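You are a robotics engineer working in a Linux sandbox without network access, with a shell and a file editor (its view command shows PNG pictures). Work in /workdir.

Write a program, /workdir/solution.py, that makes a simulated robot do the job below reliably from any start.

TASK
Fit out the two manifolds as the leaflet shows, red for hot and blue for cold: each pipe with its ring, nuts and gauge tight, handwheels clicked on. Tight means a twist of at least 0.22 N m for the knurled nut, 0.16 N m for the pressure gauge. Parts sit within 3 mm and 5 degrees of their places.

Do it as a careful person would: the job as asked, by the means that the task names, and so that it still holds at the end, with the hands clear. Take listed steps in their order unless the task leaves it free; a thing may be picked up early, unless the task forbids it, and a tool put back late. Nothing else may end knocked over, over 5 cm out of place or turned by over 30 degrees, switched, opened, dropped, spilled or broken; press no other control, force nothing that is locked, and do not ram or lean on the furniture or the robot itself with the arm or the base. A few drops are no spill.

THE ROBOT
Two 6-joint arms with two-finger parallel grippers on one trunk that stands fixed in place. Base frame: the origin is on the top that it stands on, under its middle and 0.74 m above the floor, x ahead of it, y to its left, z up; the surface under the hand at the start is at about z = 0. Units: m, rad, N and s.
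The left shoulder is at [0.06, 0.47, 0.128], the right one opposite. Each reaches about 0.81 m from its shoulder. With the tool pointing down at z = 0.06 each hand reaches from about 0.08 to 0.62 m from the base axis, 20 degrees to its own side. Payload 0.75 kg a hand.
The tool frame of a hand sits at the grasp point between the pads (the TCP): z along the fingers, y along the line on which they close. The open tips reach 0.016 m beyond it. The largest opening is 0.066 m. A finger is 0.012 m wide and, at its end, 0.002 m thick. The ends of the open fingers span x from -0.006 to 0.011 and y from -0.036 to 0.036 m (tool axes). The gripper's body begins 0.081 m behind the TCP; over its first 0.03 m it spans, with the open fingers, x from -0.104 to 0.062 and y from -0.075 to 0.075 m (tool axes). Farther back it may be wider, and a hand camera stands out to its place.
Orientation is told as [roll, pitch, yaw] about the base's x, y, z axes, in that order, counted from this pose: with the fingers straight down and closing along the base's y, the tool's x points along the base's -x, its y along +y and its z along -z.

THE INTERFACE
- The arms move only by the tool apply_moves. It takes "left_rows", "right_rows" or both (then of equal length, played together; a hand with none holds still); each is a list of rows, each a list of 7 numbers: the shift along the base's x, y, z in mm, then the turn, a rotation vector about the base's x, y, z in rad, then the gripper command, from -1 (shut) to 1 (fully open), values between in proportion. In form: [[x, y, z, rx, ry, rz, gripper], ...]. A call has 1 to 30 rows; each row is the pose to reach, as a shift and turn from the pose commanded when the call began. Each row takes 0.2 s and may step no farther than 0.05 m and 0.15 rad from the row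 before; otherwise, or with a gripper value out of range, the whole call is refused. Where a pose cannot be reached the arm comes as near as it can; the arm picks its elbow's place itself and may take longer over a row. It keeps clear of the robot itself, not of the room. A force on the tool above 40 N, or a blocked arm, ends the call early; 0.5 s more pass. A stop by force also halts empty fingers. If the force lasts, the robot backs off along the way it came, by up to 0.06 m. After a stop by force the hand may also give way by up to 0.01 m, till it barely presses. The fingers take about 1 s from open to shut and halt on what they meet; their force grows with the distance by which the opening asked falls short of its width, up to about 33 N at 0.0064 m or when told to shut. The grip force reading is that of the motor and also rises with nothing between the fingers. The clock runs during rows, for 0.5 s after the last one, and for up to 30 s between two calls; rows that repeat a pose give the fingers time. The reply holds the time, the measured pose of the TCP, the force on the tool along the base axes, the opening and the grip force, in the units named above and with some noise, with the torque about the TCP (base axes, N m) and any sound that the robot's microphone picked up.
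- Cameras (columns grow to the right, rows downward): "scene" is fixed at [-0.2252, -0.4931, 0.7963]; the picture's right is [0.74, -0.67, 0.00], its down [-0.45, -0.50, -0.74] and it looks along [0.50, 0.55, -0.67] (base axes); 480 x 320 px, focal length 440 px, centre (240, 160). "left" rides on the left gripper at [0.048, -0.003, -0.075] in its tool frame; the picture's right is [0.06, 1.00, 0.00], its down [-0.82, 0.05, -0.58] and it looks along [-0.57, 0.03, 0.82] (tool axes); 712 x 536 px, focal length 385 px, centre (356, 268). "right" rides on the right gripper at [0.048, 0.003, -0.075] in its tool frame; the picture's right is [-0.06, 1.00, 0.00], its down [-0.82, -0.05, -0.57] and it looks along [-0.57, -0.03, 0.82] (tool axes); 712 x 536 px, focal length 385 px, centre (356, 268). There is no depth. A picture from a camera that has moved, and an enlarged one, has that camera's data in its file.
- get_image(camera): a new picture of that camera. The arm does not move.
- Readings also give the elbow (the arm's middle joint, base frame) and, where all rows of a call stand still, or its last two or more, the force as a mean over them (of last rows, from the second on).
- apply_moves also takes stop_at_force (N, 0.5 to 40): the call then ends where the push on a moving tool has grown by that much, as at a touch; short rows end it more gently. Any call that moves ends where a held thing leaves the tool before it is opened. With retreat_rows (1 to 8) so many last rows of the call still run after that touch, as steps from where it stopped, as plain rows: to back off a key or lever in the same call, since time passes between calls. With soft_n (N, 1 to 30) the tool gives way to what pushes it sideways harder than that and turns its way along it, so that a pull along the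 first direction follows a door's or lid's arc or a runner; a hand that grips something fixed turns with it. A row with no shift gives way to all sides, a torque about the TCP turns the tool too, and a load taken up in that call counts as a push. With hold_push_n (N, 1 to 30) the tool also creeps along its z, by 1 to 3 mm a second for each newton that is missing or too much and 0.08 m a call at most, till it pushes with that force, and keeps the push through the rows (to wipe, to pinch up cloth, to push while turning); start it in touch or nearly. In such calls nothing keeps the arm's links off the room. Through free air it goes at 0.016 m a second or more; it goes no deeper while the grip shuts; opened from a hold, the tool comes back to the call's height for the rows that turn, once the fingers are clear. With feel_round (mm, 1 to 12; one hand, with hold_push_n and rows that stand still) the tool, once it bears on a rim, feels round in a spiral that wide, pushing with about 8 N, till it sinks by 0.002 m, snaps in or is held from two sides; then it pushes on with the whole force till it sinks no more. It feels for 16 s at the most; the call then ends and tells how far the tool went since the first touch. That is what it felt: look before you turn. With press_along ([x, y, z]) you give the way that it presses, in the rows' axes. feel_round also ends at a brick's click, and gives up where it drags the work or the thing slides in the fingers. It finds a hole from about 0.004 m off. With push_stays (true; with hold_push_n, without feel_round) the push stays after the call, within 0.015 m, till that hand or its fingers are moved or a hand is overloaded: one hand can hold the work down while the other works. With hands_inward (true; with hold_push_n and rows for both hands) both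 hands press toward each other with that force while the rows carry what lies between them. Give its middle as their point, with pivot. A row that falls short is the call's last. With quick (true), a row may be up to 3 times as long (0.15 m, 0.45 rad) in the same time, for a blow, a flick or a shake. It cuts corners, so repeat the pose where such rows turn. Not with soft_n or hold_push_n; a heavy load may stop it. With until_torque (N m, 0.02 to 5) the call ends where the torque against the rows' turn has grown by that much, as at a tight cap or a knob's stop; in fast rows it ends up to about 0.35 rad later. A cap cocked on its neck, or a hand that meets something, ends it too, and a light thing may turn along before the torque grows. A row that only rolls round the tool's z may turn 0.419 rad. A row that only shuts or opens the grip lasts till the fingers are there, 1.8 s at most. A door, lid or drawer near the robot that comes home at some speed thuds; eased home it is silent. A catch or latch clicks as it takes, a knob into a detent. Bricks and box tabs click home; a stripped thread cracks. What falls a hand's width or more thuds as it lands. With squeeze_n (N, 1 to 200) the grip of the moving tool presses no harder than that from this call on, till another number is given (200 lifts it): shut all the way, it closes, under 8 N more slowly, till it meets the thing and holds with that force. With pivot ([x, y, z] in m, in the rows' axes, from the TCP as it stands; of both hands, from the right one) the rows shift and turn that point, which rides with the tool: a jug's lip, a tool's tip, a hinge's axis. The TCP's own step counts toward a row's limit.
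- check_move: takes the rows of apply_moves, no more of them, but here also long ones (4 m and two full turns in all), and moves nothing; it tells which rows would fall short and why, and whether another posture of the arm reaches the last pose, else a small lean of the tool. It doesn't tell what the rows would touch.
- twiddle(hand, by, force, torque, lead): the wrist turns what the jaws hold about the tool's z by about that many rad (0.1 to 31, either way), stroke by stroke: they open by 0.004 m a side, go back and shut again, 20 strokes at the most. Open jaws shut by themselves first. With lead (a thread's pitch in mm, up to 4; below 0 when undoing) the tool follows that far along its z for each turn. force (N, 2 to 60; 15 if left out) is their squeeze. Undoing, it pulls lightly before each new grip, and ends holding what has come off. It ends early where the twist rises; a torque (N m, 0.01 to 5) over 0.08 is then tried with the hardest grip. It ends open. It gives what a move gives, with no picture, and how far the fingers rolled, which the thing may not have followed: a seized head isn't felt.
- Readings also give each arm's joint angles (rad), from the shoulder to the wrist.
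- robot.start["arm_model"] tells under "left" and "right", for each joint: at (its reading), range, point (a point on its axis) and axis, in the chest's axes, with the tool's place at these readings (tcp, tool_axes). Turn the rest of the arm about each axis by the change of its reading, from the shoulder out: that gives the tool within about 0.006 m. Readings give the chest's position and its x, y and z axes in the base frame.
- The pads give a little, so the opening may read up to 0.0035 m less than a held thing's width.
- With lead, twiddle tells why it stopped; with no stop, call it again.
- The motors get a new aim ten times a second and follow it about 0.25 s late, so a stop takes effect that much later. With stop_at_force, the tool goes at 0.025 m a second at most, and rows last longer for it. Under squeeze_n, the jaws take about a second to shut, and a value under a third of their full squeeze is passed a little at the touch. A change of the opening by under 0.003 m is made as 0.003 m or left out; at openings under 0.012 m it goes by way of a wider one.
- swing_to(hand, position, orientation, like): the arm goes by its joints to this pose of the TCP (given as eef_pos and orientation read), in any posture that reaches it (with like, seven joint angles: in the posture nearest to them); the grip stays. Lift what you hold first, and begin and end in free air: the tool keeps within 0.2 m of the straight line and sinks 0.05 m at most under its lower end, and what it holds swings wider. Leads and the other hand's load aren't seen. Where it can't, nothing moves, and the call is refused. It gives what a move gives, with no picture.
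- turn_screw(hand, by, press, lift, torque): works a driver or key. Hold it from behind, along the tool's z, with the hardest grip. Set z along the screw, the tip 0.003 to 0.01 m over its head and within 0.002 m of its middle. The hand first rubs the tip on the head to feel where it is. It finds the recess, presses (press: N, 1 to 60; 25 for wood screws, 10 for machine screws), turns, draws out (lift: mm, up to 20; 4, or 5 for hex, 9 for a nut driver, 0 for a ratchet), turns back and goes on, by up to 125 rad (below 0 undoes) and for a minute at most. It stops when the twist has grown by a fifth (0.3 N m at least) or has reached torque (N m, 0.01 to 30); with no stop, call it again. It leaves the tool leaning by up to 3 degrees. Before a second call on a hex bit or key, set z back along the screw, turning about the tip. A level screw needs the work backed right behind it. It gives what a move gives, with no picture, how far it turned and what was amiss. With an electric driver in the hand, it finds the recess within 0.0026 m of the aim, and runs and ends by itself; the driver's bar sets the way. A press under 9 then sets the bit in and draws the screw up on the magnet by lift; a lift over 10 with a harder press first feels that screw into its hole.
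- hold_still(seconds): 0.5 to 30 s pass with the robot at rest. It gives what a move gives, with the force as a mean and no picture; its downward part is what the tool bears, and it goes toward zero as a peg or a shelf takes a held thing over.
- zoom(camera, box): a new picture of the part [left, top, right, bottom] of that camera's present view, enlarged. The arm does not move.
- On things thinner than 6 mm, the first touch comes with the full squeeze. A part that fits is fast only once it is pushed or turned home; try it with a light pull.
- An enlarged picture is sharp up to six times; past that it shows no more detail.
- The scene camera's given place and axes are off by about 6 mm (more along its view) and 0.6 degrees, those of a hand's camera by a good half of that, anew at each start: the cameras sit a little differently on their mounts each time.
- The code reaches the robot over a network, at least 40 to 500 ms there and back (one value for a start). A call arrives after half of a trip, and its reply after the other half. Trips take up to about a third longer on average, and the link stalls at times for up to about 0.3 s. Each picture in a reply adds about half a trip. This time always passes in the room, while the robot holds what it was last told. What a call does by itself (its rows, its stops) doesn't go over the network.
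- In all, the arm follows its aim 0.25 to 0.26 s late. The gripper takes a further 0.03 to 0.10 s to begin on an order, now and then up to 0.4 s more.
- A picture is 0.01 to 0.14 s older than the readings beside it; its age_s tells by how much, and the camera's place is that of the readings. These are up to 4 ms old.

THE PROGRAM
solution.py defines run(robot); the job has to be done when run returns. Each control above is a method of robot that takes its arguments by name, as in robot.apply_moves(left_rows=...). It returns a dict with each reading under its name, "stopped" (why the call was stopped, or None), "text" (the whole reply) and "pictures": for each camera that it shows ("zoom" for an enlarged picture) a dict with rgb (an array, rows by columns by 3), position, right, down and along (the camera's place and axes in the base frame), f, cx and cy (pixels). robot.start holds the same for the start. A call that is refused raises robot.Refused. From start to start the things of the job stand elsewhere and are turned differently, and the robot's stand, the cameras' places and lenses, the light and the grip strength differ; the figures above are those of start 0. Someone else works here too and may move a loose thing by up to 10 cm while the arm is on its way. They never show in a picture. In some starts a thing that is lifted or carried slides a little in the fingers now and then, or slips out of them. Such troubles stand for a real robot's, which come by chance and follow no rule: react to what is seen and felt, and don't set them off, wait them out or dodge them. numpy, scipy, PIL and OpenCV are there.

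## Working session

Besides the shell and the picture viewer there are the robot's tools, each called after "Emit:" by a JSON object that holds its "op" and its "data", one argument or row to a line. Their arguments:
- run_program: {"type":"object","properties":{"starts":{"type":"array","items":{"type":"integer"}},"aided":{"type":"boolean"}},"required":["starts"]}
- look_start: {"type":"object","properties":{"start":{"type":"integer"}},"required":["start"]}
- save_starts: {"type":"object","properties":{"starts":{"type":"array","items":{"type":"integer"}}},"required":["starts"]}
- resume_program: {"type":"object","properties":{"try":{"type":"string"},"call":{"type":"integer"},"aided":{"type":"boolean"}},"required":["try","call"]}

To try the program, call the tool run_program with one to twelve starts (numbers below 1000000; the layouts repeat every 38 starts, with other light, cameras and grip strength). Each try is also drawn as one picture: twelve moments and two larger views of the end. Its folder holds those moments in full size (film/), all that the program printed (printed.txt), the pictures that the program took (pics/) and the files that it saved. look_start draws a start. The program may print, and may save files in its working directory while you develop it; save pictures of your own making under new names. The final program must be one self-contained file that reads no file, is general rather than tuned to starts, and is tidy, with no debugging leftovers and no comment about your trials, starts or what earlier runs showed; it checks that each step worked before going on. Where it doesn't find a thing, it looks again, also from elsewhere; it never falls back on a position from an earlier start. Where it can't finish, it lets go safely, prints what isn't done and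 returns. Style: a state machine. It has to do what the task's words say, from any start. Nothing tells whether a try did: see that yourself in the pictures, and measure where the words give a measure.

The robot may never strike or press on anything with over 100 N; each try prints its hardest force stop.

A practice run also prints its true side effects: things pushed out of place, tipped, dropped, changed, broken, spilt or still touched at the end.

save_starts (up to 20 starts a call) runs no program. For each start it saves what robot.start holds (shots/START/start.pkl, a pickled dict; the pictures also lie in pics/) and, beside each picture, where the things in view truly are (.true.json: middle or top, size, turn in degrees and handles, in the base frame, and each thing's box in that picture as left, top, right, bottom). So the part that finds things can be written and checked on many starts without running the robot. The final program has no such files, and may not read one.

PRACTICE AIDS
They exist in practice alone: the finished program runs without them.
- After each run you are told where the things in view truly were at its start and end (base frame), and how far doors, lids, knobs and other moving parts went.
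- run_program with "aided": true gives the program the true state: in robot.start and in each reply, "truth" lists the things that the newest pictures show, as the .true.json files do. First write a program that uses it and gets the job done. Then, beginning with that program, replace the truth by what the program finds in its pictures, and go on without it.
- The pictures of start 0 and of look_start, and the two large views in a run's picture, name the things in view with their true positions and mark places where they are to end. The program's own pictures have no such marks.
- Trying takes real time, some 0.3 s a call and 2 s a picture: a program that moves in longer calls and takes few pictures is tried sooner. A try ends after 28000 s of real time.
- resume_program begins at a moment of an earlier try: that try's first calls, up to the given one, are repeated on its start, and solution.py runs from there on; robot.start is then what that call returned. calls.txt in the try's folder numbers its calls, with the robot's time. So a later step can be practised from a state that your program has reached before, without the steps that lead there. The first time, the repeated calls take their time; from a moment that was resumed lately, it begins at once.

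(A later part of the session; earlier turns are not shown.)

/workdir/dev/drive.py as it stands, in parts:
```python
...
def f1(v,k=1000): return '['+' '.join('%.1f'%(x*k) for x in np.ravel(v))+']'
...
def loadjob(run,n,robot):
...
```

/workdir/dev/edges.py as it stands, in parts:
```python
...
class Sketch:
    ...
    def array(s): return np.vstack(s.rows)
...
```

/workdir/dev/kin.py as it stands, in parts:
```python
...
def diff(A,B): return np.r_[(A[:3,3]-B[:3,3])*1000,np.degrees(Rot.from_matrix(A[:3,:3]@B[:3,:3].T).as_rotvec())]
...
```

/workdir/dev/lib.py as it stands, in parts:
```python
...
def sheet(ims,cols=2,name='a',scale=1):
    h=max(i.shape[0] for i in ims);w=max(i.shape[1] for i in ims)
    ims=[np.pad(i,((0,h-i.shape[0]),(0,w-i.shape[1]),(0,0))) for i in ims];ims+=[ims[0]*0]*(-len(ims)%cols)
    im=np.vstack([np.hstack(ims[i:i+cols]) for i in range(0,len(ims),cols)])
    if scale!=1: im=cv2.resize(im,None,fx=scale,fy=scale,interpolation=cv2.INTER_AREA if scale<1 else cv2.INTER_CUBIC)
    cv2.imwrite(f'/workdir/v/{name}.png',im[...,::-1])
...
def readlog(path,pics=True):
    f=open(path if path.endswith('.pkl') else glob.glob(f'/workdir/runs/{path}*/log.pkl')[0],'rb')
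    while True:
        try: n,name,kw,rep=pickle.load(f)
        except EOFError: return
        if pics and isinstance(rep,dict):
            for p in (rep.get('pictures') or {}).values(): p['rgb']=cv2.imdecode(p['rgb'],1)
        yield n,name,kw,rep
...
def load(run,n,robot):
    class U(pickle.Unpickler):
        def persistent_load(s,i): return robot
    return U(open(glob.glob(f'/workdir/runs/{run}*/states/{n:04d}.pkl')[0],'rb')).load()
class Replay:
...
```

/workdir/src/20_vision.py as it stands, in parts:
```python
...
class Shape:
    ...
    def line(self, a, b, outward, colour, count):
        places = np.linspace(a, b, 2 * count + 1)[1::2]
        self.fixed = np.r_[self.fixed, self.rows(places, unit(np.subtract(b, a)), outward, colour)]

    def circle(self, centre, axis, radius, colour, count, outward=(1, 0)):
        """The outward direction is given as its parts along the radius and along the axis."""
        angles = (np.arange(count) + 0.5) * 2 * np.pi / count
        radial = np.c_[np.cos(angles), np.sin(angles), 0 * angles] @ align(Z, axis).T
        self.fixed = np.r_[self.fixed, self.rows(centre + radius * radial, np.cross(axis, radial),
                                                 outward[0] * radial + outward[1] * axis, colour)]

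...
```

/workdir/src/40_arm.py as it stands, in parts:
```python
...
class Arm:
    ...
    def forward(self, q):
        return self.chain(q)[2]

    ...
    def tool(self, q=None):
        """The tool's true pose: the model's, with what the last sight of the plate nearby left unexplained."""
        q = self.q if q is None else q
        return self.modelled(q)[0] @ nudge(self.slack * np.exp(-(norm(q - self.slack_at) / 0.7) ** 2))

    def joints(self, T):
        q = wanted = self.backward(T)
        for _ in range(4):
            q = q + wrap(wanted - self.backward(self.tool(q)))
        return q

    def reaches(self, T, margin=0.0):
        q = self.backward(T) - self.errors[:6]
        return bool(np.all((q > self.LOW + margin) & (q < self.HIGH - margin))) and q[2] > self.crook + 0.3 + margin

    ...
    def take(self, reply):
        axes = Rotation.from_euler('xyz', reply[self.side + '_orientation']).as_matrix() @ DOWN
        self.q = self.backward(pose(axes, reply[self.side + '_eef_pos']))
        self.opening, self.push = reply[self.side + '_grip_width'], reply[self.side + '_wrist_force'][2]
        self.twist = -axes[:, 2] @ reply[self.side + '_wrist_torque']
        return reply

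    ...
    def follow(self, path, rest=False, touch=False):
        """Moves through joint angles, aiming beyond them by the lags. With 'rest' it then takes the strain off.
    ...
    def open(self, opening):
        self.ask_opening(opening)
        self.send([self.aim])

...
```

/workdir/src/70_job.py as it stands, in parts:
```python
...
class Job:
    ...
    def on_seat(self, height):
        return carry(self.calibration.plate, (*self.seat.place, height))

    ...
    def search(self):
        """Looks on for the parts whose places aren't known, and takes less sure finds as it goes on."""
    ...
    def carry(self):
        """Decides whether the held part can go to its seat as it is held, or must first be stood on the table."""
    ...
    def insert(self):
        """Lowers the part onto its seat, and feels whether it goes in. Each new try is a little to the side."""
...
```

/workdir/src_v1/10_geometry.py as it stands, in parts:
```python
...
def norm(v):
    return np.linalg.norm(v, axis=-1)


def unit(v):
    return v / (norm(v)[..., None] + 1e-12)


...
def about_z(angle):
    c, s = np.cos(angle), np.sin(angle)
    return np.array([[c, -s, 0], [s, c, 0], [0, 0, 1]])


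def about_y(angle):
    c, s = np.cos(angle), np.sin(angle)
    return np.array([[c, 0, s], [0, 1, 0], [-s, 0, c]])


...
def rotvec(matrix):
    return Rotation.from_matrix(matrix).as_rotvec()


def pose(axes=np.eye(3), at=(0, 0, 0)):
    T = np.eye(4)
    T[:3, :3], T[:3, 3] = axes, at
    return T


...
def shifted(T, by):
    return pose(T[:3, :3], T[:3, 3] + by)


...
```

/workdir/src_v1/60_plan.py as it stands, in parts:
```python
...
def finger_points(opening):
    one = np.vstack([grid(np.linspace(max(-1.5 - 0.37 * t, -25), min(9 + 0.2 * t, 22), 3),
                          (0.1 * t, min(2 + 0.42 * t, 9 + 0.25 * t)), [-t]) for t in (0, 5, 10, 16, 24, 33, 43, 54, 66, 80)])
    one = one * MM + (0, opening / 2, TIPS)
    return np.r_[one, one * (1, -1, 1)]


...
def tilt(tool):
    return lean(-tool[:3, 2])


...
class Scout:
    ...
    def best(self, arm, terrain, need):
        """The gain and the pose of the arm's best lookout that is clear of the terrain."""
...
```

```bash
cd /workdir; cat > solution.py <<'EOF'
import sys;sys.path.insert(0,'/workdir/dev')
from lib import *
import re
def run(robot):
    a=Arm(robot,'left');out=[];rg=np.random.default_rng(1)
    a.follow([a.joints(pose(DOWN,(.3,.4,.25)))])
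    for opening,where,count in ((.037,'base',260),(.066,'base',100),(.047,'mast',260)):
        a.open(opening);o=a.forward(a.aim);k=0
        while k<count:
            head=rg.uniform(-1.6,.5) if where=='base' else rg.uniform(-.6,1.3);H=about_z(head)
            z=rg.choice([rg.uniform(.012,.03),rg.uniform(.012,.14)])
            A=H@about_z(rg.normal()*(.4 if where=='base' else .8))@about_y(rg.uniform(-.1,1.05))@about_z(rg.choice([rg.normal()*.4,rg.uniform(-3.1,3.1)]))@DOWN
            rs=np.linspace(.2,.088,29) if where=='base' else np.linspace(.17,.03,29);c=a.shoulder*(1,1,0)*(where=='base')
            Ts=[pose(A,c+H@(r,0,z)) for r in rs]
            if not all(a.reaches(T,.03) for T in Ts[:22:3]): continue
            k+=1
            rows=[[*((T[:3,3]-o[:3,3])/MM).tolist(),*rotvec(T[:3,:3]@o[:3,:3].T).tolist(),a.grip] for T in Ts]
            try: t=robot.check_move(left_rows=rows)['text']
            except robot.Refused as e: t='REF '+str(e)
            out.append((opening,where,Ts,t))
    pickle.dump(out,open('out.pkl','wb'))
EOF
cd dev; python layouts.py | cut -c1-900
```

```text
near left [('34ring(0.184,0.469)', np.float64(0.12)), ('29ring(0.188,0.475)', np.float64(0.13)), ('11ring(0.136,0.366)', np.float64(0.13)), ('32ring(0.14,0.362)', np.float64(0.13)), ('23ring(0.185,0.533)', np.float64(0.14)), ('25ring(0.191,0.419)', np.float64(0.14)), ('13ring(0.191,0.41)', np.float64(0.14)), ('18ring(0.084,0.319)', np.float64(0.15)), ('24ring(0.189,0.379)', np.float64(0.16)), ('19ring(0.124,0.323)', np.float64(0.16)), ('4ring(0.229,0.458)', np.float64(0.17)), ('27ring(0.138,0.319)', np.float64(0.17)), ('23ring(0.191,0.58)', np.float64(0.17)), ('35ring(0.101,0.302)', np.float64(0.17)), ('28ring(0.232,0.448)', np.float64(0.17)), ('3ring(0.234,0.425)', np.float64(0.18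)), ('33ring(0.16,0.319)', np.float64(0.18)), ('31ring(0.19,0.34)', np.float64(0.18)), ('0ring(0.214,0.367)', np.float64(0.19)), ('11ring(0.149,0.307)', np.float64(0.19)), ('14ring(0.125,0.294)', np.float64(0.1
near post [('33nut(0.068,0.055)', np.float64(0.09)), ('20nut(0.08,0.048)', np.float64(0.09)), ('5nut(0.095,-0.035)', np.float64(0.1)), ('36nut(0.051,-0.093)', np.float64(0.11)), ('18nut(0.099,-0.047)', np.float64(0.11)), ('2wheel(0.113,-0.008)', np.float64(0.11)), ('16nut(0.113,0.034)', np.float64(0.12)), ('5wheel(0.065,0.102)', np.float64(0.12))]
far both [('25wheel(0.584,0.024)', np.float64(0.69), np.float64(0.72)), ('23wheel(0.597,-0.043)', np.float64(0.74), np.float64(0.69)), ('27nut(0.577,-0.072)', np.float64(0.75), np.float64(0.65)), ('5nut(0.577,-0.082)', np.float64(0.76), np.float64(0.65)), ('19nut(0.496,-0.001)', np.float64(0.64), np.float64(0.64)), ('8wheel(0.506,0.025)', np.float64(0.63), np.float64(0.67)), ('26ring(0.48,0.003)', np.float64(0.63), np.float64(0.63)), ('31gauge(0.496,0.019)', np.float64(0.63), np.float64(0.66)), ('1gauge(0.504,-0.028)', np.float64(0.67), np.float64(0.63)), ('14wheel(0.589,-0.144)', np.float64(0.81), np.float64(0.62)), ('11gauge(0.469,0.003)', np.float64(0.62), np.float64(0.63)), ('14wheel(0.488,0.023)', np.float64(0.62), np.float64(0.65)), ('20wheel(0.585,-0.144)', np.float64(0.81), np.float64(0.62)), ('24nut(0.467,0.005)', np.float64(0.62), np.float64(0.63)), ('33nut(0.487,0.028)', np.fl
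near right [('3wheel(0.161,-0.272)', np.float64(0.22)), ('37wheel(0.16,-0.248)', np.float64(0.24)), ('6nut(0.154,-0.236)', np.float64(0.25)), ('22nut(0.069,-0.21)', np.float64(0.26)), ('3nut(0.235,-0.276)', np.float64(0.26))]
396 left-far 187
```

Emit:
{"op": "run_program", "data": {
  "starts": [0]
}}

```text
start 0: the program ran to its end; ended at 164 s after 624 calls; force stops 0; side effects: none; picture: runs/026_start0/film.png
truly, at the start (base frame, m): pipe stub middle [0.265, 0.315, 0.044], turned -90.0 degrees; copper ring middle [0.214, 0.367, 0.005], turned -176.0 degrees; pipe stub middle [0.385, 0.315, 0.044], turned -90.0 degrees; copper ring middle [0.262, 0.271, 0.005], turned -174.0 degrees; pipe stub middle [0.445, 0.315, 0.044], turned -90.0 degrees; copper ring middle [0.099, 0.284, 0.005], turned 104.0 degrees; pipe stub middle [0.325, 0.315, 0.044], turned -90.0 degrees; copper ring middle [0.499, 0.126, 0.005], turned -166.0 degrees; knurled nut middle [0.114, -0.122, 0.013], turned -5.0 degrees; knurled nut middle [0.409, -0.127, 0.013], turned -133.0 degrees; knurled nut middle [0.167, -0.053, 0.013], turned -20.0 degrees; knurled nut middle [0.494, -0.293, 0.013], turned 101.0 degrees; valve handwheel middle [0.143, 0.104, 0.01], turned 97.0 degrees; valve handwheel middle [0.451, 0.021, 0.01], turned -101.0 degrees; pressure gauge middle [0.312, -0.114, 0.019], turned 99.0 degrees; subpanel cover middle [0.403, -0.46, 0.016], turned -180.0 degrees
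truly, at the end (base frame, m): pipe stub middle [0.265, 0.315, 0.044], turned -90.0 degrees; copper ring middle [0.214, 0.367, 0.005], turned -176.0 degrees; pipe stub middle [0.385, 0.315, 0.044], turned -90.0 degrees; copper ring middle [0.262, 0.271, 0.005], turned -174.0 degrees; pipe stub middle [0.445, 0.315, 0.044], turned -90.0 degrees; copper ring middle [0.099, 0.284, 0.005], turned 104.0 degrees; pipe stub middle [0.325, 0.315, 0.044], turned -90.0 degrees; copper ring middle [0.499, 0.126, 0.005], turned -166.0 degrees; knurled nut middle [0.114, -0.122, 0.013], turned -5.0 degrees; knurled nut middle [0.409, -0.127, 0.013], turned -133.0 degrees; knurled nut middle [0.167, -0.053, 0.013], turned -20.0 degrees; knurled nut middle [0.494, -0.293, 0.013], turned 101.0 degrees; valve handwheel middle [0.143, 0.104, 0.01], turned 97.0 degrees; valve handwheel middle [0.451, 0.021, 0.01], turned -101.0 degrees; pressure gauge middle [0.312, -0.114, 0.019], turned 99.0 degrees; subpanel cover middle [0.403, -0.46, 0.016], turned -180.0 degrees
```

```bash
cd /workdir/dev; cat > selfcol.py <<'EOF'
from lib import *
import re,collections
from scipy.optimize import least_squares
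out=pickle.load(open('/workdir/runs/026_start0/out.pkl','rb'))
D=collections.defaultdict(list);why=collections.Counter()
for op,where,Ts,t in out:
    m=re.search(r'\(row (\d+): ([^;]*); short by ([\d.]+) m',t)
    why[where,m.group(2) if m else t[:30]]+=1
    if m and 'body' in m.group(2) and int(m.group(1))>1:
        k=int(m.group(1))-1;T=Ts[k];d=unit(Ts[0][:3,3]-Ts[1][:3,3]);c=np.array([.06,.47,0])*(where=='base')
        D[where,op].append((shifted(T,d*float(m.group(3))-c),d))
if __name__=='__main__':
    print(why)
    im=np.full((700,1400,3),255,np.uint8)
    for j,key in enumerate([('base',.037),('mast',.047)]):
        for T,d in D[key]:
            for pts,col in ((finger_points(key[1]),(255,0,0)),(BODY,(0,0,255))):
                P=carry(T,pts);r=norm(P[:,:2]);
                for a,b in zip(r,P[:,2]): cv2.circle(im,(int(j*700+a*3500),int(650-b*2800)),1,col,-1)
        for r in np.arange(0,.2,.02): cv2.line(im,(int(j*700+r*3500),0),(int(j*700+r*3500),700),(0,160,0),1);cv2.line(im,(j*700,int(650-r*2800)),(j*700+700,int(650-r*2800)),(0,160,0),1)
    sheet([im],1,scale=.8)
EOF
python selfcol.py
```

```text
Counter({('base', "the arm would meet the robot's body"): 307, ('mast', "the arm would meet the robot's body"): 228, ('base', 'every row is in reach'): 35, ('mast', 'joint 6 at its end (1 is at the shoulder)'): 27, ('base', 'joint 6 at its end (1 is at the shoulder)'): 18, ('mast', 'every row is in reach'): 5})
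```

View /workdir/v/a.png

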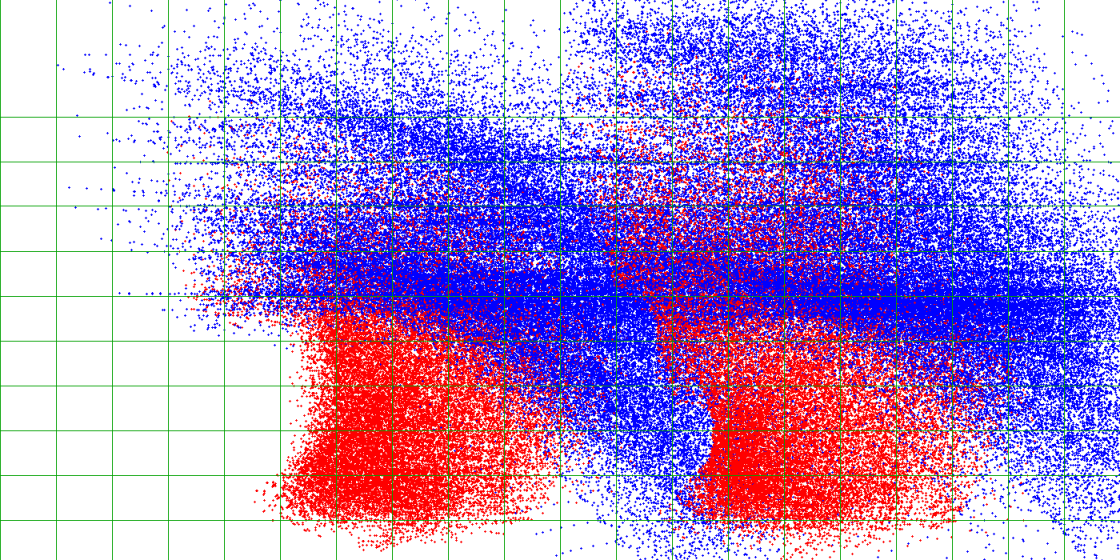

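```bash
cd /workdir/dev; cat > selfcol2.py <<'EOF'
from selfcol import *
def arr(key): return np.array([T for T,d in D[key]])
sets=[(arr(k),k[1],k[0]) for k in D]
def dist(p,Ts,op,where,detail=False):
    k=p[0];S=[];R=[]
    for i in range(2):
        x,y,z,r=p[1+4*i:5+4*i];S+=[(x,y+k*(op-.037)/2,z),(x,-y-k*(op-.037)/2,z)];R+=[r,r]
    x,y,z,r=p[9:13];S+=[(x,y,z),(x,-y,z)];R+=[r,r]
    x,z,r=p[13:16];S+=[(x,0,z)];R+=[r]
    x,z,r=p[16:19];S+=[(x,0,z)];R+=[r]
    P=np.einsum('nij,sj->nsi',Ts[:,:3,:3],np.array(S))+Ts[:,None,:3,3];rr=norm(P[...,:2]);R=np.array(R)
    o=p[19:24] if where=='base' else p[24:29]
    d=np.stack([np.hypot(rr,P[...,2]-o[0])-o[1]-R,np.hypot(rr,np.maximum(P[...,2]-o[2],0)+np.maximum(o[4]-P[...,2],0))-o[3]-R],-1).reshape(len(Ts),-1)
    return (d.min(1),d.argmin(1)) if detail else d.min(1)
p0=np.array([.5, .003,.02,.005,.008, 0,.035,-.045,.02, 0,.05,-.095,.03, .04,-.075,.025, -.03,-.1,.04, .04,.1,.17,.055,0, .05,.048,.5,.02,0])
rg=np.random.default_rng(0);best=None
for it in range(12):
    f=lambda p:np.r_[np.concatenate([dist(p,*s) for s in sets])*1000,(p-p0)*np.r_[1,[40]*28]]
    r=least_squares(f,p0+rg.normal(size=29)*.006*(it>0),loss='soft_l1',x_scale=.01)
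    if best is None or r.cost<best.cost: best=r
p=best.x;print(best.cost,'k',p[0]);print((p[1:13]*1000).reshape(3,4),(p[13:19]*1000).reshape(2,3),(p[19:]*1000).reshape(2,5),sep='\n')
for s in sets:
    d,w=dist(p,*s,True);print(s[1:],len(d),np.percentile(d*1000,[1,5,25,50,75,95,99]),sorted(collections.Counter(w.tolist()).items()))
EOF
python selfcol2.py
```

```text
1956.7466921989308 k 0.781348711156435
[[  1.75  19.9    3.82  20.35]
 [ -0.23  26.08 -40.04  34.83]
 [ 38.94  40.93 -54.74   4.99]]
[[ 31.82 -42.32   8.11]
 [-55.78 -81.9   27.23]]
[[ 51.87 104.79 168.87  42.64  -0.  ]
 [ 40.31  44.97 500.1    5.62   0.17]]
(0.037, 'base') 226 [-27.24 -12.17  -3.17  -0.14   3.6    7.95  10.18] [(0, 70), (2, 61), (4, 28), (6, 26), (8, 16), (10, 14), (12, 6), (14, 5)]
(0.066, 'base') 81 [-28.05 -18.05  -3.97   0.45   6.04   9.91  11.33] [(0, 28), (2, 23), (4, 11), (6, 10), (8, 2), (12, 5), (14, 2)]
(0.047, 'mast') 228 [-12.19  -8.45  -1.82  -0.     1.84   8.    17.1 ] [(0, 40), (1, 7), (2, 62), (3, 4), (4, 31), (5, 5), (6, 39), (7, 12), (8, 4), (10, 4), (11, 2), (12, 5), (13, 2), (14, 3), (15, 8)]
```

```bash
cd /workdir/dev; cat > selfcol3.py <<'EOF'
from selfcol import *
for key in (('base',.037),('base',.066),('mast',.047)):
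    R=[]
    for T,d in D[key]:
        p=carry(T,PINCH)
        if p[2]<.022: R.append((norm(p[:2])*1000,p[2]*1000,np.arcsin(-T[:3,2]@d),np.arcsin(T[:3,2]@np.cross(Z,d)),np.arcsin(T[:3,1]@d),T[:3,0]@d,np.arctan2(d[1],d[0])))
    R=np.array(sorted(R));print(key,len(R),'r z inward sideways yrad xrad head');print(R[np.linspace(0,len(R)*.8,16 if key[1]!=.066 else 7).astype(int)])
EOF
python selfcol3.py
```

```text
('base', 0.037) 130 r z inward sideways yrad xrad head
[[100.02  12.3    0.97   0.15   0.14  -0.55  -1.53]
 [108.01  12.02   0.74  -0.07  -0.03  -0.74  -0.09]
 [111.9    9.24   0.61   0.08   0.16  -0.8    0.38]
 [117.51  17.42   0.68   0.09   0.25  -0.74  -0.04]
 [119.24   5.48   0.82   0.2   -0.74   0.08   0.02]
 [121.1    9.9    0.75  -0.26  -0.18   0.71  -0.21]
 [123.19   2.39   0.13  -0.05  -0.14  -0.98  -1.53]
 [125.    14.17   0.39  -0.05  -0.86  -0.53  -1.38]
 [126.28  11.81   0.65  -0.33  -0.53  -0.61  -0.68]
 [129.39  10.59   0.84  -0.21   0.72  -0.12   0.18]
 [131.56  11.35   0.32  -0.05  -0.42  -0.86  -0.08]
 [133.29  14.12   0.29  -0.     0.65  -0.74   0.14]
 [135.29   5.6    0.44   0.17   0.74  -0.6    0.44]
 [141.34  17.14   0.03  -0.     0.28  -0.96   0.08]
 [146.45  18.14   0.32  -0.15  -0.82  -0.6    0.31]
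 [149.41   3.88   0.15  -0.08  -0.54  -0.85  -0.87]]
('base', 0.066) 38 r z inward sideways yrad xrad head
[[104.16   7.77   0.71   0.07   0.03  -0.76  -0.36]
 [113.98  16.5    0.75   0.35   0.1   -0.72  -1.15]
 [118.97  18.98   0.99  -0.06  -0.17  -0.52   0.02]
 [126.62  10.64   0.45  -0.3   -0.48  -0.77  -1.31]
 [137.83   8.01   0.6   -0.23  -0.63  -0.57   0.47]
 [140.9   13.01   0.1   -0.04  -0.5   -0.87  -1.59]
 [159.15  16.08   0.11   0.1   -0.84   0.66  -0.95]]
('mast', 0.047) 130 r z inward sideways yrad xrad head
[[43.53  2.56  0.8  -0.23  0.19  0.67  0.09]
 [52.88 18.72  0.36 -0.24 -0.02 -0.93 -0.57]
 [56.43 11.41  0.3   0.03 -0.09 -0.95 -0.44]
 [59.11 12.41  0.76  0.05  0.3  -0.66  0.04]
 [63.46  9.59  0.44  0.03  0.39 -0.82  1.03]
 [66.3  16.45  0.13 -0.    0.31 -0.94  0.7 ]
 [70.22 16.99  0.67 -0.18 -0.55 -0.58  0.39]
 [71.89 10.35  0.44  0.01 -0.62 -0.7   0.9 ]
 [74.66 16.5   0.42  0.41  0.74 -0.62  0.74]
 [77.04  8.59  0.33  0.   -0.71 -0.69  0.32]
 [79.62 16.17  0.48  0.16  0.86  0.45 -0.11]
 [80.98 19.04  0.41 -0.16  1.15  0.09  0.56]
 [84.41 10.8   0.26 -0.15 -0.94 -0.53 -0.08]
 [85.9   7.39 -0.1   0.01 -0.43 -0.9  -0.42]
 [89.31 14.56  0.02 -0.02 -0.78 -0.71 -0.25]
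 [91.1   1.34  0.03  0.01 -0.71 -0.76  0.16]]
```

```bash
cd /workdir/dev; cat > selfcol4.py <<'EOF'
from selfcol import *
Tb=np.array([T for k in D if k[0]=='base' for T,d in D[k]]);Tm=np.array([T for k in D if k[0]=='mast' for T,d in D[k]])
op=np.array([k[1] for k in D if k[0]=='base' for T,d in D[k]])
def hand(p):
    S=[];R=[]
    for i in range(3):
        x,y,z,r=p[4*i:4+4*i];S+=[(x,y,z),(x,-y,z)];R+=[r,r]
    return np.array(S),np.array(R)
def dist(p,Ts,o):
    S,R=hand(p);P=np.einsum('nij,sj->nsi',Ts[:,:3,:3],S)+Ts[:,None,:3,3]
    d=norm(P-o[:3])-o[3]-R
    d2=norm(P-(0,0,o[4]))-o[5]-R
    return np.minimum(d,d2).min(1)
p0=np.array([.003,.033,.005,.008, 0,.045,-.045,.02, .03,.04,-.08,.03, 0,0,.045,.1,.128,.05, 0,0,.045,.048,.2,.02])
rg=np.random.default_rng(0);best=None
for it in range(25):
    f=lambda p:np.r_[dist(p,Tb,p[12:18])*1000,dist(p,Tm,p[18:24])*1000,(p-p0)*40]
    r=least_squares(f,p0+rg.normal(size=len(p0))*.01*(it>0),loss='soft_l1',x_scale=.01)
    if best is None or r.cost<best.cost: best=r
p=best.x;print(best.cost);print((p[:12]*1000).reshape(3,4),(p[12:]*1000).reshape(2,6),sep='\n')
for Ts,o in ((Tb,p[12:18]),(Tm,p[18:24])):
    d=dist(p,Ts,o)*1000;print(np.percentile(d,[1,5,25,50,75,95,99]))
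    h=np.arctan2(Ts[:,1,3],Ts[:,0,3]);i=np.argsort(h);print([(round(h[c].mean(),1),round(np.median(d[c]),1)) for c in np.array_split(i,7)])
    z=Ts[:,2,3];i=np.argsort(z);print([(round(z[c].mean(),3),round(np.median(d[c]),1),round(np.std(d[c]),1)) for c in np.array_split(i,7)])
d=dist(p,Tb,p[12:18])*1000;print([np.median(d[op==o]) for o in (.037,.066)])
EOF
python selfcol4.py | sed 's/np.float64//g'
```

```text
2103.6813021837506
[[  1.74  22.28   3.66  18.09]
 [-28.61  24.47 -73.5   27.46]
 [  1.56  29.47 -54.05  36.92]]
[[  7.23  -0.36  54.55 102.02 128.    50.  ]
 [ -1.82  -0.31  42.09  49.5  309.96  98.65]]
[-28.1  -12.32  -4.06  -0.03   4.01  10.21  12.94]
[((-1.5), (-0.8)), ((-1.1), (-0.7)), ((-0.7), (3.0)), ((-0.5), (1.4)), ((-0.2), (-2.4)), ((0.0), (-1.7)), ((0.3), (1.8))]
[((0.014), (-1.5), (5.9)), ((0.019), (-1.0), (5.9)), ((0.024), (0.7), (4.6)), ((0.028), (0.4), (4.9)), ((0.043), (0.9), (5.2)), ((0.069), (1.1), (4.7)), ((0.096), (-2.3), (13.6))]
[-17.21  -8.91  -2.12  -0.06   2.42  10.47  18.27]
[((-0.5), (0.2)), ((-0.2), (0.2)), ((0.1), (0.2)), ((0.3), (0.7)), ((0.5), (-0.5)), ((0.8), (0.1)), ((1.1), (-0.9))]
[((0.014), (-0.6), (6.3)), ((0.019), (-0.5), (5.3)), ((0.023), (-0.4), (3.3)), ((0.028), (0.8), (2.9)), ((0.052), (-0.3), (5.5)), ((0.09), (-0.8), (6.2)), ((0.122), (1.7), (10.4))]
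[(-0.531049931531337), (4.0151147308231385)]
```

```bash
cd /workdir; rng(){ awk -v a=$2 -v b=$3 '/^[0-9]+ t/{p=($1>=a && $1<=b)} p' runs/$1/trace.txt | grep -v "RELEASE\|DONE\|APPROACH\|CARRY\|GRASP" | cut -c1-170; }; declare -f rng > dev/rng.sh; rng 024_start27 25 70; rng 024_start27 100 108; rng 024_start27 200 235
```

```text
29 t68 CHOOSE l red pipe on the hot manifold
   left [264.5 466.2 44.0] tilt 0.00 q [-0.0 -0.3 2.5 0.0 1.0 -0.0] crowd 0.1
   examine 31 red pipe s 0.86 moved [-0.7 0.1 -0.1] T-me [0.2 0.0 0.1] tilt 0
   miss [-0.6 -0.2 1.1] w 0.0145 hold [4.1 0.0 23.9]
35 t83 AIM l 
   hold 37 share 0.87 shift [0.6 -0.0 -1.3] turn 0.2 T-me [0.5 0.1 -1.6] tilt 0
   entry [0.0 0.0 0.0] slack [-0.0 -0.4 0.2] tilt 0.00 q5 0.0
37 t88 INSERT l 
   !! HALT 44 the part did not go in
46 t101 AIM l 
   hold 48 share 0.89 shift [0.4 -0.1 -0.2] turn 1.3 T-me [0.4 0.3 -1.5] tilt 1
   entry [0.0 0.0 0.0] slack [-0.1 -0.3 0.0] tilt 0.01 q5 0.1
48 t104 INSERT l 
   !! HALT 55 the part did not go in
57 t117 AIM l 
   hold 59 share 0.88 shift [0.4 0.1 -0.1] turn 1.8 T-me [0.2 -0.0 -1.8] tilt 2
   entry [0.0 0.0 0.0] slack [-0.2 -0.1 -0.1] tilt 0.02 q5 0.0
59 t119 INSERT l 
   foot [0.6 -0.5 1.4] F 0.3
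70 t135 CHECK l 
   examine 72 red pipe s 0.79 moved [-0.1 -0.2 0.2] T-me [0.1 0.2 -0.2] tilt 0
108 t199 AIM l 
   hold 110 share 0.91 shift [0.4 0.3 -0.2] turn 1.9 T-me [1.1 -0.2 -0.9] tilt 2
   entry [0.0 0.0 0.0] slack [0.1 -0.2 0.0] tilt 0.02 q5 -0.1
200 t360 CHECK l 
   examine 202 ring s 0.58 moved [0.5 0.4 0.4] T-me [0.5 -0.4 0.1] tilt 0
202 t364 CHOOSE l ring on the cold manifold
202 t364 SKIP l 
202 t364 CHOOSE l nut on the hot manifold
   left [301.8 -4.5 12.5] tilt 0.00 q [-1.1 0.7 1.1 0.0 1.3 -0.6] crowd 0.1
   examine 204 nut s 0.85 moved [0.5 0.2 0.2] T-me [-0.7 -0.4 0.3] tilt 0
   miss [0.5 -0.3 -0.9] w 0.0319 hold [3.0 0.0 9.9]
207 t377 AIM l 
   hold 209 share 0.89 shift [0.2 -0.0 -0.3] turn 0.3 T-me [-0.4 0.1 -0.4] tilt 0
   entry [0.1 0.3 0.4] slack [0.1 -0.1 0.1] tilt 0.00 q5 -1.7
209 t383 INSERT l 
   !! HALT 216 the part did not go in
218 t398 AIM l 
   hold 220 share 0.91 shift [0.0 0.0 -0.1] turn 0.4 T-me [0.3 0.6 -1.4] tilt 0
   entry [2.8 -0.9 0.5] slack [0.2 -0.2 0.2] tilt 0.01 q5 -1.7
220 t401 INSERT l 
   !! HALT 228 the part did not go in
230 t418 AIM l 
   hold 232 share 0.86 shift [-0.4 -0.2 -4.9] turn 3.8 T-me [0.4 0.2 -1.0] tilt 4
   entry [0.4 -0.3 0.2] slack [0.2 0.1 0.0] tilt 0.01 q5 -1.7
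232 t421 INSERT l 
   foot [-0.3 -0.3 0.7] F 19.9
```

```bash
cd /workdir/dev; cat > ins.py <<'EOF'
"""per call: true tool pos (my model at last saved state) relative to a point"""
from drive import *
run=sys.argv[1];lo,hi=int(sys.argv[2]),int(sys.argv[3])
ns=sorted(int(os.path.basename(p)[:4]) for p in glob.glob(f'/workdir/runs/{run}/states/*.pkl'));n0=max(n for n in ns if n<=lo)
class R: pass
job,_=loadjob(run,n0,R);a=job.arms[0]
for n,name,kw,r in readlog(run,False):
    if lo<=n<=hi and name=='apply_moves':
        a=job.arms['right_rows' in kw];a.take(r);rows=kw[a.side+'_rows'];T=a.tool()
        t=' / '.join(l for l in r['text'].split('\n') if not l.startswith(('left_','right_','chest','time','left joints','right joints','hardest','stops so')))
        print(n,len(rows),f1(rows[-1][:3],1),'pinch-seat',f1(carry(T,PINCH)-job.on_seat(0)),'tilt %.1f'%(tilt(T)*57.3),'F',r[a.side+'_wrist_force'],'w',a.opening,t[:150])
EOF
python ins.py 024_start27 36 68;python ins.py 024_start27 210 228
```

```text
36 21 [91.1 -264.9 92.2] pinch-seat [-1.4 -1.6 145.3] tilt 0.4 F [-0.9, 2.0, 2.4] w 0.0145 
38 2 [3.3 3.3 -7.8] pinch-seat [2.0 0.4 141.3] tilt 0.6 F [-6.5, 5.3, 0.2] w 0.0145 
39 2 [-1.4 -1.3 -5.9] pinch-seat [2.5 -0.1 135.2] tilt 0.4 F [3.8, -3.4, 6.3] w 0.0145 
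40 2 [-0.7 0.6 9.2] pinch-seat [2.3 0.0 134.3] tilt 0.4 F [12.7, -10.5, 3.4] w 0.0145 
41 2 [-0.3 -0.1 -0.0] pinch-seat [2.2 0.2 134.3] tilt 0.4 F [11.6, -10.7, 2.9] w 0.0145 
42 2 [0.2 -0.0 0.2] pinch-seat [2.0 0.3 134.2] tilt 0.4 F [11.0, -9.4, 1.1] w 0.0145 
43 2 [-0.1 -0.1 -0.4] pinch-seat [1.9 0.4 134.2] tilt 0.4 F [7.7, -6.0, 1.4] w 0.0145 
44 5 [0.6 -0.5 -22.8] pinch-seat [2.2 -1.2 130.8] tilt 0.1 F [3.5, -4.2, 18.2] w 0.0145 
45 1 [2.5 -0.6 14.7] pinch-seat [1.8 -1.2 126.3] tilt 0.6 F [-5.6, 3.9, -8.1] w 0.0145 
46 6 [-1.2 1.0 49.9] pinch-seat [3.3 0.1 175.7] tilt 1.1 F [-3.0, 1.9, -6.7] w 0.0145 
47 8 [-0.4 -0.7 -35.8] pinch-seat [2.9 -0.1 147.2] tilt 0.1 F [0.8, -1.3, 2.4] w 0.0145 
49 2 [-1.9 1.7 5.3] pinch-seat [3.2 0.9 142.3] tilt 1.0 F [15.0, -11.6, 2.9] w 0.0145 
50 2 [-0.3 -0.2 -5.9] pinch-seat [2.8 1.4 137.2] tilt 1.3 F [14.1, -12.3, 3.0] w 0.0145 
51 2 [0.8 -0.7 -16.7] pinch-seat [2.7 1.1 133.4] tilt 1.2 F [-3.3, 3.8, 0.8] w 0.0145 
52 2 [1.5 -0.9 17.2] pinch-seat [2.8 1.4 134.2] tilt 1.1 F [0.0, 0.3, -8.1] w 0.0145 
53 2 [-2.1 1.5 -4.1] pinch-seat [3.3 0.6 134.1] tilt 1.4 F [10.2, -8.5, -0.1] w 0.0145 
54 2 [2.1 -1.6 4.5] pinch-seat [2.8 1.1 135.5] tilt 1.2 F [-0.4, 1.9, -9.1] w 0.0145 
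55 5 [-1.4 1.1 -27.6] pinch-seat [4.3 -0.8 132.5] tilt 2.0 F [7.9, -5.4, 21.5] w 0.0145 
56 1 [4.6 -0.1 16.7] pinch-seat [4.8 -0.6 132.8] tilt 2.1 F [-8.0, 5.3, -4.6] w 0.0145 
57 6 [-0.8 0.6 49.9] pinch-seat [5.6 0.2 176.3] tilt 1.8 F [7.8, -7.5, 0.2] w 0.0145 
58 8 [-3.5 -0.9 -38.8] pinch-seat [2.4 2.2 147.4] tilt 1.2 F [2.2, -1.8, 2.2] w 0.0145 
60 2 [-1.4 0.5 5.6] pinch-seat [2.6 -0.2 143.4] tilt 2.8 F [14.6, -12.4, 3.8] w 0.0145 
61 3 [0.9 -0.5 -21.8] pinch-seat [2.6 -0.2 137.4] tilt 3.2 F [2.2, -2.8, 6.4] w 0.0145 
62 2 [0.1 0.3 -1.3] pinch-seat [2.2 -0.1 135.8] tilt 3.0 F [2.0, -1.8, 6.7] w 0.0145 
63 2 [-0.0 -0.1 0.4] pinch-seat [2.0 0.2 134.5] tilt 3.0 F [2.9, -3.8, 6.7] w 0.0145 
64 2 [2.1 -1.8 4.1] pinch-seat [2.2 -0.2 134.9] tilt 3.0 F [-11.1, 10.6, -4.7] w 0.0145 
65 2 [-0.0 -0.0 -0.2] pinch-seat [2.8 -0.5 135.1] tilt 3.1 F [-0.9, 0.1, 2.4] w 0.0145 
66 5 [-2.3 2.0 -14.1] pinch-seat [1.7 -0.7 125.8] tilt 3.3 F [-0.1, -1.3, 7.1] w 0.0145 
67 4 [-0.3 0.3 -15.2] pinch-seat [1.2 -0.5 112.6] tilt 3.5 F [6.3, -7.0, 15.3] w 0.0145 
68 2 [2.4 -2.1 4.2] pinch-seat [1.3 -0.6 112.8] tilt 3.5 F [-9.1, 8.1, 0.3] w 0.0145 
210 4 [-12.5 -31.3 -3.8] pinch-seat [1.4 0.6 167.1] tilt 0.9 F [-11.1, 10.7, -5.1] w 0.0319 
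211 5 [-3.2 1.9 -29.8] pinch-seat [1.3 -0.1 141.1] tilt 0.9 F [3.1, -0.4, 5.9] w 0.0319 
212 2 [-1.1 1.0 -0.8] pinch-seat [1.0 0.1 139.3] tilt 0.7 F [3.6, -1.9, 5.4] w 0.0319 
213 2 [-0.0 0.2 0.2] pinch-seat [0.0 0.5 138.8] tilt 0.7 F [-3.4, 3.2, 0.9] w 0.0319 
214 5 [1.9 -0.3 -10.1] pinch-seat [2.0 -0.9 130.3] tilt 0.9 F [3.3, -2.0, 6.9] w 0.0319 
215 7 [0.2 0.1 -44.2] pinch-seat [1.0 -0.8 90.3] tilt 0.9 F [0.9, 0.6, 15.5] w 0.0319 
216 2 [0.1 0.1 -0.0] pinch-seat [0.9 -0.8 90.1] tilt 0.9 F [-0.9, -0.6, 14.0] w 0.0319 
217 1 [1.9 -2.4 15.2] pinch-seat [0.7 -0.9 90.1] tilt 0.9 F [1.9, -0.9, 0.8] w 0.0319 
218 6 [-1.0 0.8 50.1] pinch-seat [3.1 -1.0 135.9] tilt 1.1 F [4.5, -3.9, -4.2] w 0.0319 
219 11 [15.0 29.6 21.7] pinch-seat [19.4 27.3 165.8] tilt 0.8 F [4.1, -3.1, 2.9] w 0.0319 
221 4 [-14.6 -29.4 -6.0] pinch-seat [1.3 0.8 161.9] tilt 1.0 F [-9.7, 11.6, -5.4] w 0.0319 
222 4 [0.7 0.2 -25.8] pinch-seat [3.7 -1.4 141.1] tilt 1.2 F [2.6, -2.0, 6.0] w 0.0319 
223 2 [-0.1 -0.0 -0.8] pinch-seat [3.6 -1.4 139.9] tilt 1.2 F [1.4, 0.2, 5.2] w 0.0319 
224 2 [-1.1 0.9 -0.0] pinch-seat [3.4 -1.3 139.4] tilt 1.1 F [2.0, -0.4, 4.5] w 0.0319 
225 2 [0.0 0.0 -0.0] pinch-seat [3.1 -0.9 139.0] tilt 1.1 F [2.5, -0.6, 3.6] w 0.0319 
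226 5 [1.0 -0.6 -10.0] pinch-seat [4.0 -1.6 129.3] tilt 1.2 F [2.9, -3.2, 5.7] w 0.0319 
227 7 [-1.7 1.6 -44.1] pinch-seat [3.6 -0.9 95.5] tilt 1.8 F [2.6, -0.9, 21.3] w 0.0323 
228 3 [-1.2 -1.4 0.0] pinch-seat [3.5 -1.0 95.2] tilt 1.8 F [4.3, -1.5, 21.6] w 0.0323 
```

```bash
cd /workdir; cp -r src src_v2; cd dev; cat > lagdata.py <<'EOF'
from lib import *
out=[]
_f=Arm.follow
def follow(s,path,rest=False,touch=False):
    q0=s.q.copy();aim0=s.aim.copy();sent=[];_s=s.send
    def send(aims,**k): sent.append(np.array(aims));r=Arm.send(s,aims,**k);sent.append(s.q.copy());return r
    s.send=send
    try: return _f(s,path,rest,touch)
    finally:
        del s.send
        if len(sent)==2: out.append(dict(run=run,n=s.robot.n,side=s.side,q0=q0,aim0=aim0,path=np.array(path),aims=sent[0],q=sent[1],aim=s.aim.copy(),rest=rest,touch=touch,lags=s.lags.copy()))
Arm.follow=follow
for run in sys.argv[2:]:
    r=Replay(run);job=Job(r)
    class Stop(Exception): pass
    def stop(): raise Stop
    job.screw=stop
    _c=job.check
    def check():
        if r.n>270: raise Stop
        return _c()
    job.check=check
    try: job.run(job.find_plate)
    except (Stop,StopIteration,AssertionError) as e: print(run,r.n,repr(e),job.arms[0].lags*1000)
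pickle.dump(out,open(f'/workdir/v/lag{sys.argv[1]}.pkl','wb'))
EOF
(python lagdata.py a 024_start27 024_start23 024_start5 024_start29 &  python lagdata.py b 024_start33 024_start20 024_start36 024_start34; wait) 2>&1 | cut -c1-200
```

```text
024_start27 242 Stop() [[-2.4  -1.11 -1.77 -0.32 -3.35 -2.02]
 [ 0.89  4.14 11.99  2.15  4.27  0.46]]
024_start23 204 Stop() [[-3.01  0.51  0.78 -1.38 -2.95 -1.06]
 [ 1.13  1.17  9.73  3.25  2.31  0.14]]
024_start5 174 Stop() [[-1.84  0.04 -4.24 -1.63 -2.02 -2.91]
 [ 1.47  2.42 12.67  2.17  6.18  2.39]]
024_start29 213 Stop() [[-2.08  0.77 -0.49 -3.35  0.09 -1.28]
 [ 0.87  1.13 10.96  4.17  2.46  2.13]]
024_start33 207 Stop() [[-2.39  3.21 -4.85 -2.37 -3.19 -2.01]
 [ 1.48  2.62 12.84  3.14  4.17  2.94]]
024_start20 200 Stop() [[-1.61  0.01 -2.2  -2.41 -2.9  -0.55]
 [ 2.24  2.07 11.93  2.41  6.5  -0.72]]
024_start36 272 Stop() [[-1.95 -1.18 -3.4  -2.99 -1.51 -1.35]
 [ 4.29  2.85 13.62  2.6   2.52  2.42]]
024_start34 219 Stop() [[-1.61  3.44 -3.21 -3.35 -1.93 -0.78]
 [ 2.03  0.17 13.57  3.64  3.89  0.87]]
```

```bash
cd /workdir/dev; cat > lagan.py <<'EOF'
from lib import *
D=[d for k in 'ab' for d in pickle.load(open(f'/workdir/v/lag{k}.pkl','rb')) if d['side']=='left']
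a=Arm(Replay('024_start5'),'left')
R=[]
for d in D:
    if d['touch']: continue
    p=np.r_[[d['q0']],d['path']];st=np.diff(p,axis=0);goal=p[-1]
    tr=np.zeros(6)
    for s in st: s=np.where(abs(s)>.0008,s,0);tr=np.where(s*tr<0,s,tr+s)
    e=(a.forward(d['q'])-a.forward(goal))[:3,3];rad=about_z(goal[0]);e=rad.T@e
    R.append((d,tr*1000,(d['q']-goal)*1000,e*1000,norm((a.forward(goal)-a.forward(d['q0']))[:3,3])*1000))
for lo,hi in ((0,1.5),(1.5,3),(3,8),(8,30),(30,1000)):
  for rest in (False,True):
    S=[r for r in R if lo<=r[4]<hi and r[0]['rest']==rest]
    if len(S)>5: E=np.array([r[3] for r in S]);print(lo,hi,rest,len(S),'rad,tan,z mean',E.mean(0),'sd',E.std(0),'joint sd',np.array([r[2] for r in S]).std(0))
for j in range(5):
    print('joint',j,end=': ')
    for lo,hi in ((-1e4,-30),(-30,-10),(-10,-4),(-4,-.1),(-.1,.1),(.1,4),(4,10),(10,30),(30,1e4)):
        v=np.array([r[2][j] for r in R if lo<=r[1][j]<hi and not r[0]['rest']])
        print(f'{v.mean():5.1f}±{v.std():3.1f}({len(v):3d})' if len(v)>3 else ' '*14,end=' ')
    print()
for run in sorted({d['run'] for d in D}):
    S=[r for r in R if r[0]['run']==run and not r[0]['rest'] and r[4]<30];print(run,len(S),np.array([r[3] for r in S]).std(0),np.array([r[2] for r in S]).std(0))
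EOF
python lagan.py
```

```text
0 1.5 False 98 rad,tan,z mean [-0.05  0.04 -0.29] sd [0.64 1.14 0.98] joint sd [1.65 2.04 2.98 6.31 2.68 3.96]
1.5 3 False 98 rad,tan,z mean [0.42 0.17 0.37] sd [3.35 1.1  6.53] joint sd [ 2.64 48.68 71.06 11.4  52.71 23.58]
3 8 False 86 rad,tan,z mean [-0.08 -0.14 -0.65] sd [1.1  1.39 1.91] joint sd [ 2.31 41.66 92.21  7.65 33.79 18.2 ]
8 30 False 76 rad,tan,z mean [-0.52  0.15 -0.78] sd [2.07 1.83 4.94] joint sd [  2.72  82.19 178.73  30.71  80.44  48.31]
8 30 True 9 rad,tan,z mean [ 4.21  0.92 20.63] sd [ 4.23  1.16 16.28] joint sd [ 1.92 19.62 44.18  5.21 60.25  5.42]
30 1000 False 8 rad,tan,z mean [ 0.09  0.57 -1.41] sd [1.21 0.92 3.38] joint sd [2.93 5.84 6.64 2.74 3.45 3.51]
30 1000 True 329 rad,tan,z mean [0.01 0.04 0.28] sd [1.49 1.38 5.92] joint sd [ 4.52 14.4  13.68  4.58 23.46  6.64]
joint 0:   1.3±2.5( 23)                  4.3±1.5( 23)   1.8±1.1( 87)   0.4±1.8(111)  -1.4±1.4( 81)  -1.4±3.1( 20)  -2.1±1.5(  9)  -1.3±2.0( 12) 
joint 1:  -0.6±5.2( 16)   0.3±3.1(  5)  -8.8±48.5( 30) -11.0±61.9( 87)   0.0±1.9( 67)   0.7±2.7( 70)   0.5±3.6( 54)   1.5±3.7( 20) -123.8±130.9( 17) 
joint 2: 282.1±295.7( 15)   0.1±7.1( 11)   0.5±4.8( 27)  -0.4±2.7( 46)   0.3±2.6( 48)  26.3±103.9( 64)  27.9±119.5( 51)  -0.7±5.1( 82)  -0.6±5.2( 22) 
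joint 3:  11.7±27.0( 10)   2.2±4.9( 13)   1.3±3.6( 40)  -0.8±14.2( 76)   0.2±1.8( 95)   0.6±10.4( 66)   6.7±32.1( 40)   0.1±3.5( 17) -25.9±36.8(  9) 
joint 4:   3.2±4.5( 21)  -2.8±24.0( 82) -10.8±67.8( 68)  -9.0±46.5( 68)  -0.7±2.5( 54)  -0.5±2.8( 38)   0.0±4.8( 13)   2.3±5.1( 16) -252.8±52.3(  6) 
024_start20 35 [0.58 0.76 1.41] [1.53 3.14 4.02 2.98 4.66 2.58]
024_start23 45 [0.67 0.72 0.7 ] [2.15 1.95 2.73 2.42 2.11 3.43]
024_start27 67 [0.61 1.18 0.98] [2.92 2.58 2.92 2.57 2.7  5.13]
024_start29 52 [0.62 0.77 1.81] [2.12 2.88 3.69 3.21 3.72 3.57]
024_start33 48 [0.69 1.06 1.56] [2.53 3.15 3.32 2.41 3.5  3.53]
024_start34 29 [0.47 0.63 1.07] [1.51 1.98 3.31 2.28 3.29 2.66]
024_start36 60 [ 4.97  2.45 10.  ] [  2.53 112.73 227.17  38.95 111.72  65.31]
024_start5 22 [0.35 0.6  0.63] [2.07 1.59 2.32 2.32 2.28 1.85]
```

```bash
cd /workdir; . dev/rng.sh; rng 024_start36 172 290 | head -90
```

```text
174 t340 CHECK l 
   examine 176 ring s 0.61 moved [0.4 0.2 -0.2] T-me [-0.4 -0.2 0.7] tilt 0
176 t344 CHOOSE l ring on the cold manifold
   left [460.6 29.9 4.5] tilt 0.40 q [-0.7 0.9 1.0 -0.4 1.2 1.2] crowd 0.5
   examine 179 ring s 0.92 moved [0.1 -0.6 0.6] T-me [-0.2 -0.1 -0.1] tilt 0
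   !! HALT 181 something is in the way
183 t360 CHOOSE l ring on the cold manifold
   left [460.7 29.3 5.1] tilt 0.20 q [-0.8 0.9 0.8 -0.2 1.3 -2.0] crowd 1.1
   examine 186 ring s 0.95 moved [-0.1 0.2 -0.6] T-me [-0.1 -0.4 0.5] tilt 0
   miss [0.0 -3.2 -3.6] w 0.021 hold [3.1 0.0 16.5]
190 t374 AIM l 
   hold 192 share 0.82 shift [-1.4 0.2 0.2] turn 7.5 T-me [0.2 -0.7 1.5] tilt 0
192 t379 AIM l 
   hold 195 share 0.79 shift [-0.1 -0.0 0.1] turn 0.1 T-me [0.6 0.2 2.2] tilt 8
   entry [-0.0 0.3 0.3] slack [-0.5 0.2 -0.3] tilt 0.33 q5 2.2
195 t389 INSERT l 
   !! HALT 200 the part did not go in
202 t400 CHECK l 
   examine 204 ring s 0.32 moved [3.2 0.4 0.3] T-me [-3.4 -65.4 0.2] tilt 0
204 t404 CHOOSE l nut on the hot manifold
   left [478.7 -24.8 12.5] tilt 0.40 q [-0.9 0.9 0.8 0.0 1.0 -0.1] crowd 1.1
   examine 207 nut s 0.80 moved [-0.1 0.3 1.0] T-me [-0.1 -1.5 -0.5] tilt 0
   miss [-0.9 -0.1 -0.4] w 0.0317 hold [3.6 0.0 9.6]
211 t418 AIM l 
   hold 214 share 0.88 shift [0.1 -0.1 -1.1] turn 0.3 T-me [0.4 0.8 -0.7] tilt 0
   entry [-0.1 -0.4 -0.1] slack [0.0 0.4 -0.1] tilt 0.39 q5 -2.1
214 t426 INSERT l 
   !! HALT 221 the part did not go in
223 t439 AIM l 
   hold 225 share 0.89 shift [-0.1 0.1 -0.2] turn 4.9 T-me [0.1 0.4 -0.9] tilt 5
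   entry [-0.4 0.1 -0.1] slack [0.0 0.3 -0.1] tilt 0.40 q5 -2.2
225 t442 INSERT l 
   !! HALT 230 stopped in row 3 (left hand): the force on the tool passed its limit at 40 N (the readings are from after the stop); the commanded pose is now the measured
232 t454 AIM l 
   hold 235 share 0.39 shift [0.0 0.0 0.0] turn 0.0 T-me [-5.5 -0.6 0.8] tilt 62
   entry [-0.8 -3.5 0.0] slack [-0.3 -0.5 -0.1] tilt 0.48 q5 2.2
235 t465 INSERT l 
   !! HALT 237 stopped in row 5 (left hand): the force on the tool passed its limit at 52 N (the readings are from after the stop); the commanded pose is now the measured
239 t472 AIM l 
   hold 241 share 0.31 shift [0.0 0.0 0.0] turn 0.0 T-me [-5.8 0.0 0.6] tilt 67
   entry [0.4 -0.5 -0.0] slack [-0.3 -0.3 -0.1] tilt 0.48 q5 2.2
241 t475 INSERT l 
   !! HALT 245 the arm fell short
247 t484 AIM l 
   hold 249 share 0.34 shift [0.0 0.0 0.0] turn 0.0 T-me [-5.7 0.1 0.3] tilt 69
   entry [-0.1 0.0 -0.0] slack [-0.1 -0.3 -0.1] tilt 0.48 q5 2.2
249 t487 INSERT l 
   !! HALT 256 the part did not go in
258 t500 AIM l 
   hold 260 share 0.31 shift [0.0 0.0 0.0] turn 0.0 T-me [-6.2 -0.7 0.8] tilt 68
   entry [0.3 0.1 0.2] slack [-0.1 -0.2 -0.0] tilt 0.48 q5 2.2
260 t502 INSERT l 
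   foot [-22.2 3.7 -27.5] F 5.4
   !! HALT 270 stopped in row 1 (left hand): the force on the tool passed its limit at 40 N (the readings are from after the stop); the commanded pose is now the measured
272 t517 CHECK l 
   !! HALT 273 stopped in row 4 (left hand): the force on the tool passed its limit at 49 N (the readings are from after the stop); the commanded pose is now the measured
275 t521 CHECK l 
   examine 277 nut s 0.36 moved [-4.5 2.2 0.4] T-me [-54.5 3.9 -62.9] tilt 180
277 t525 SCREW l 
284 t539 CHECK l 
   examine 286 nut s 0.31 moved [0.4 1.1 -1.1] T-me [-59.3 5.0 -61.4] tilt 180
286 t542 SCREW l 
```

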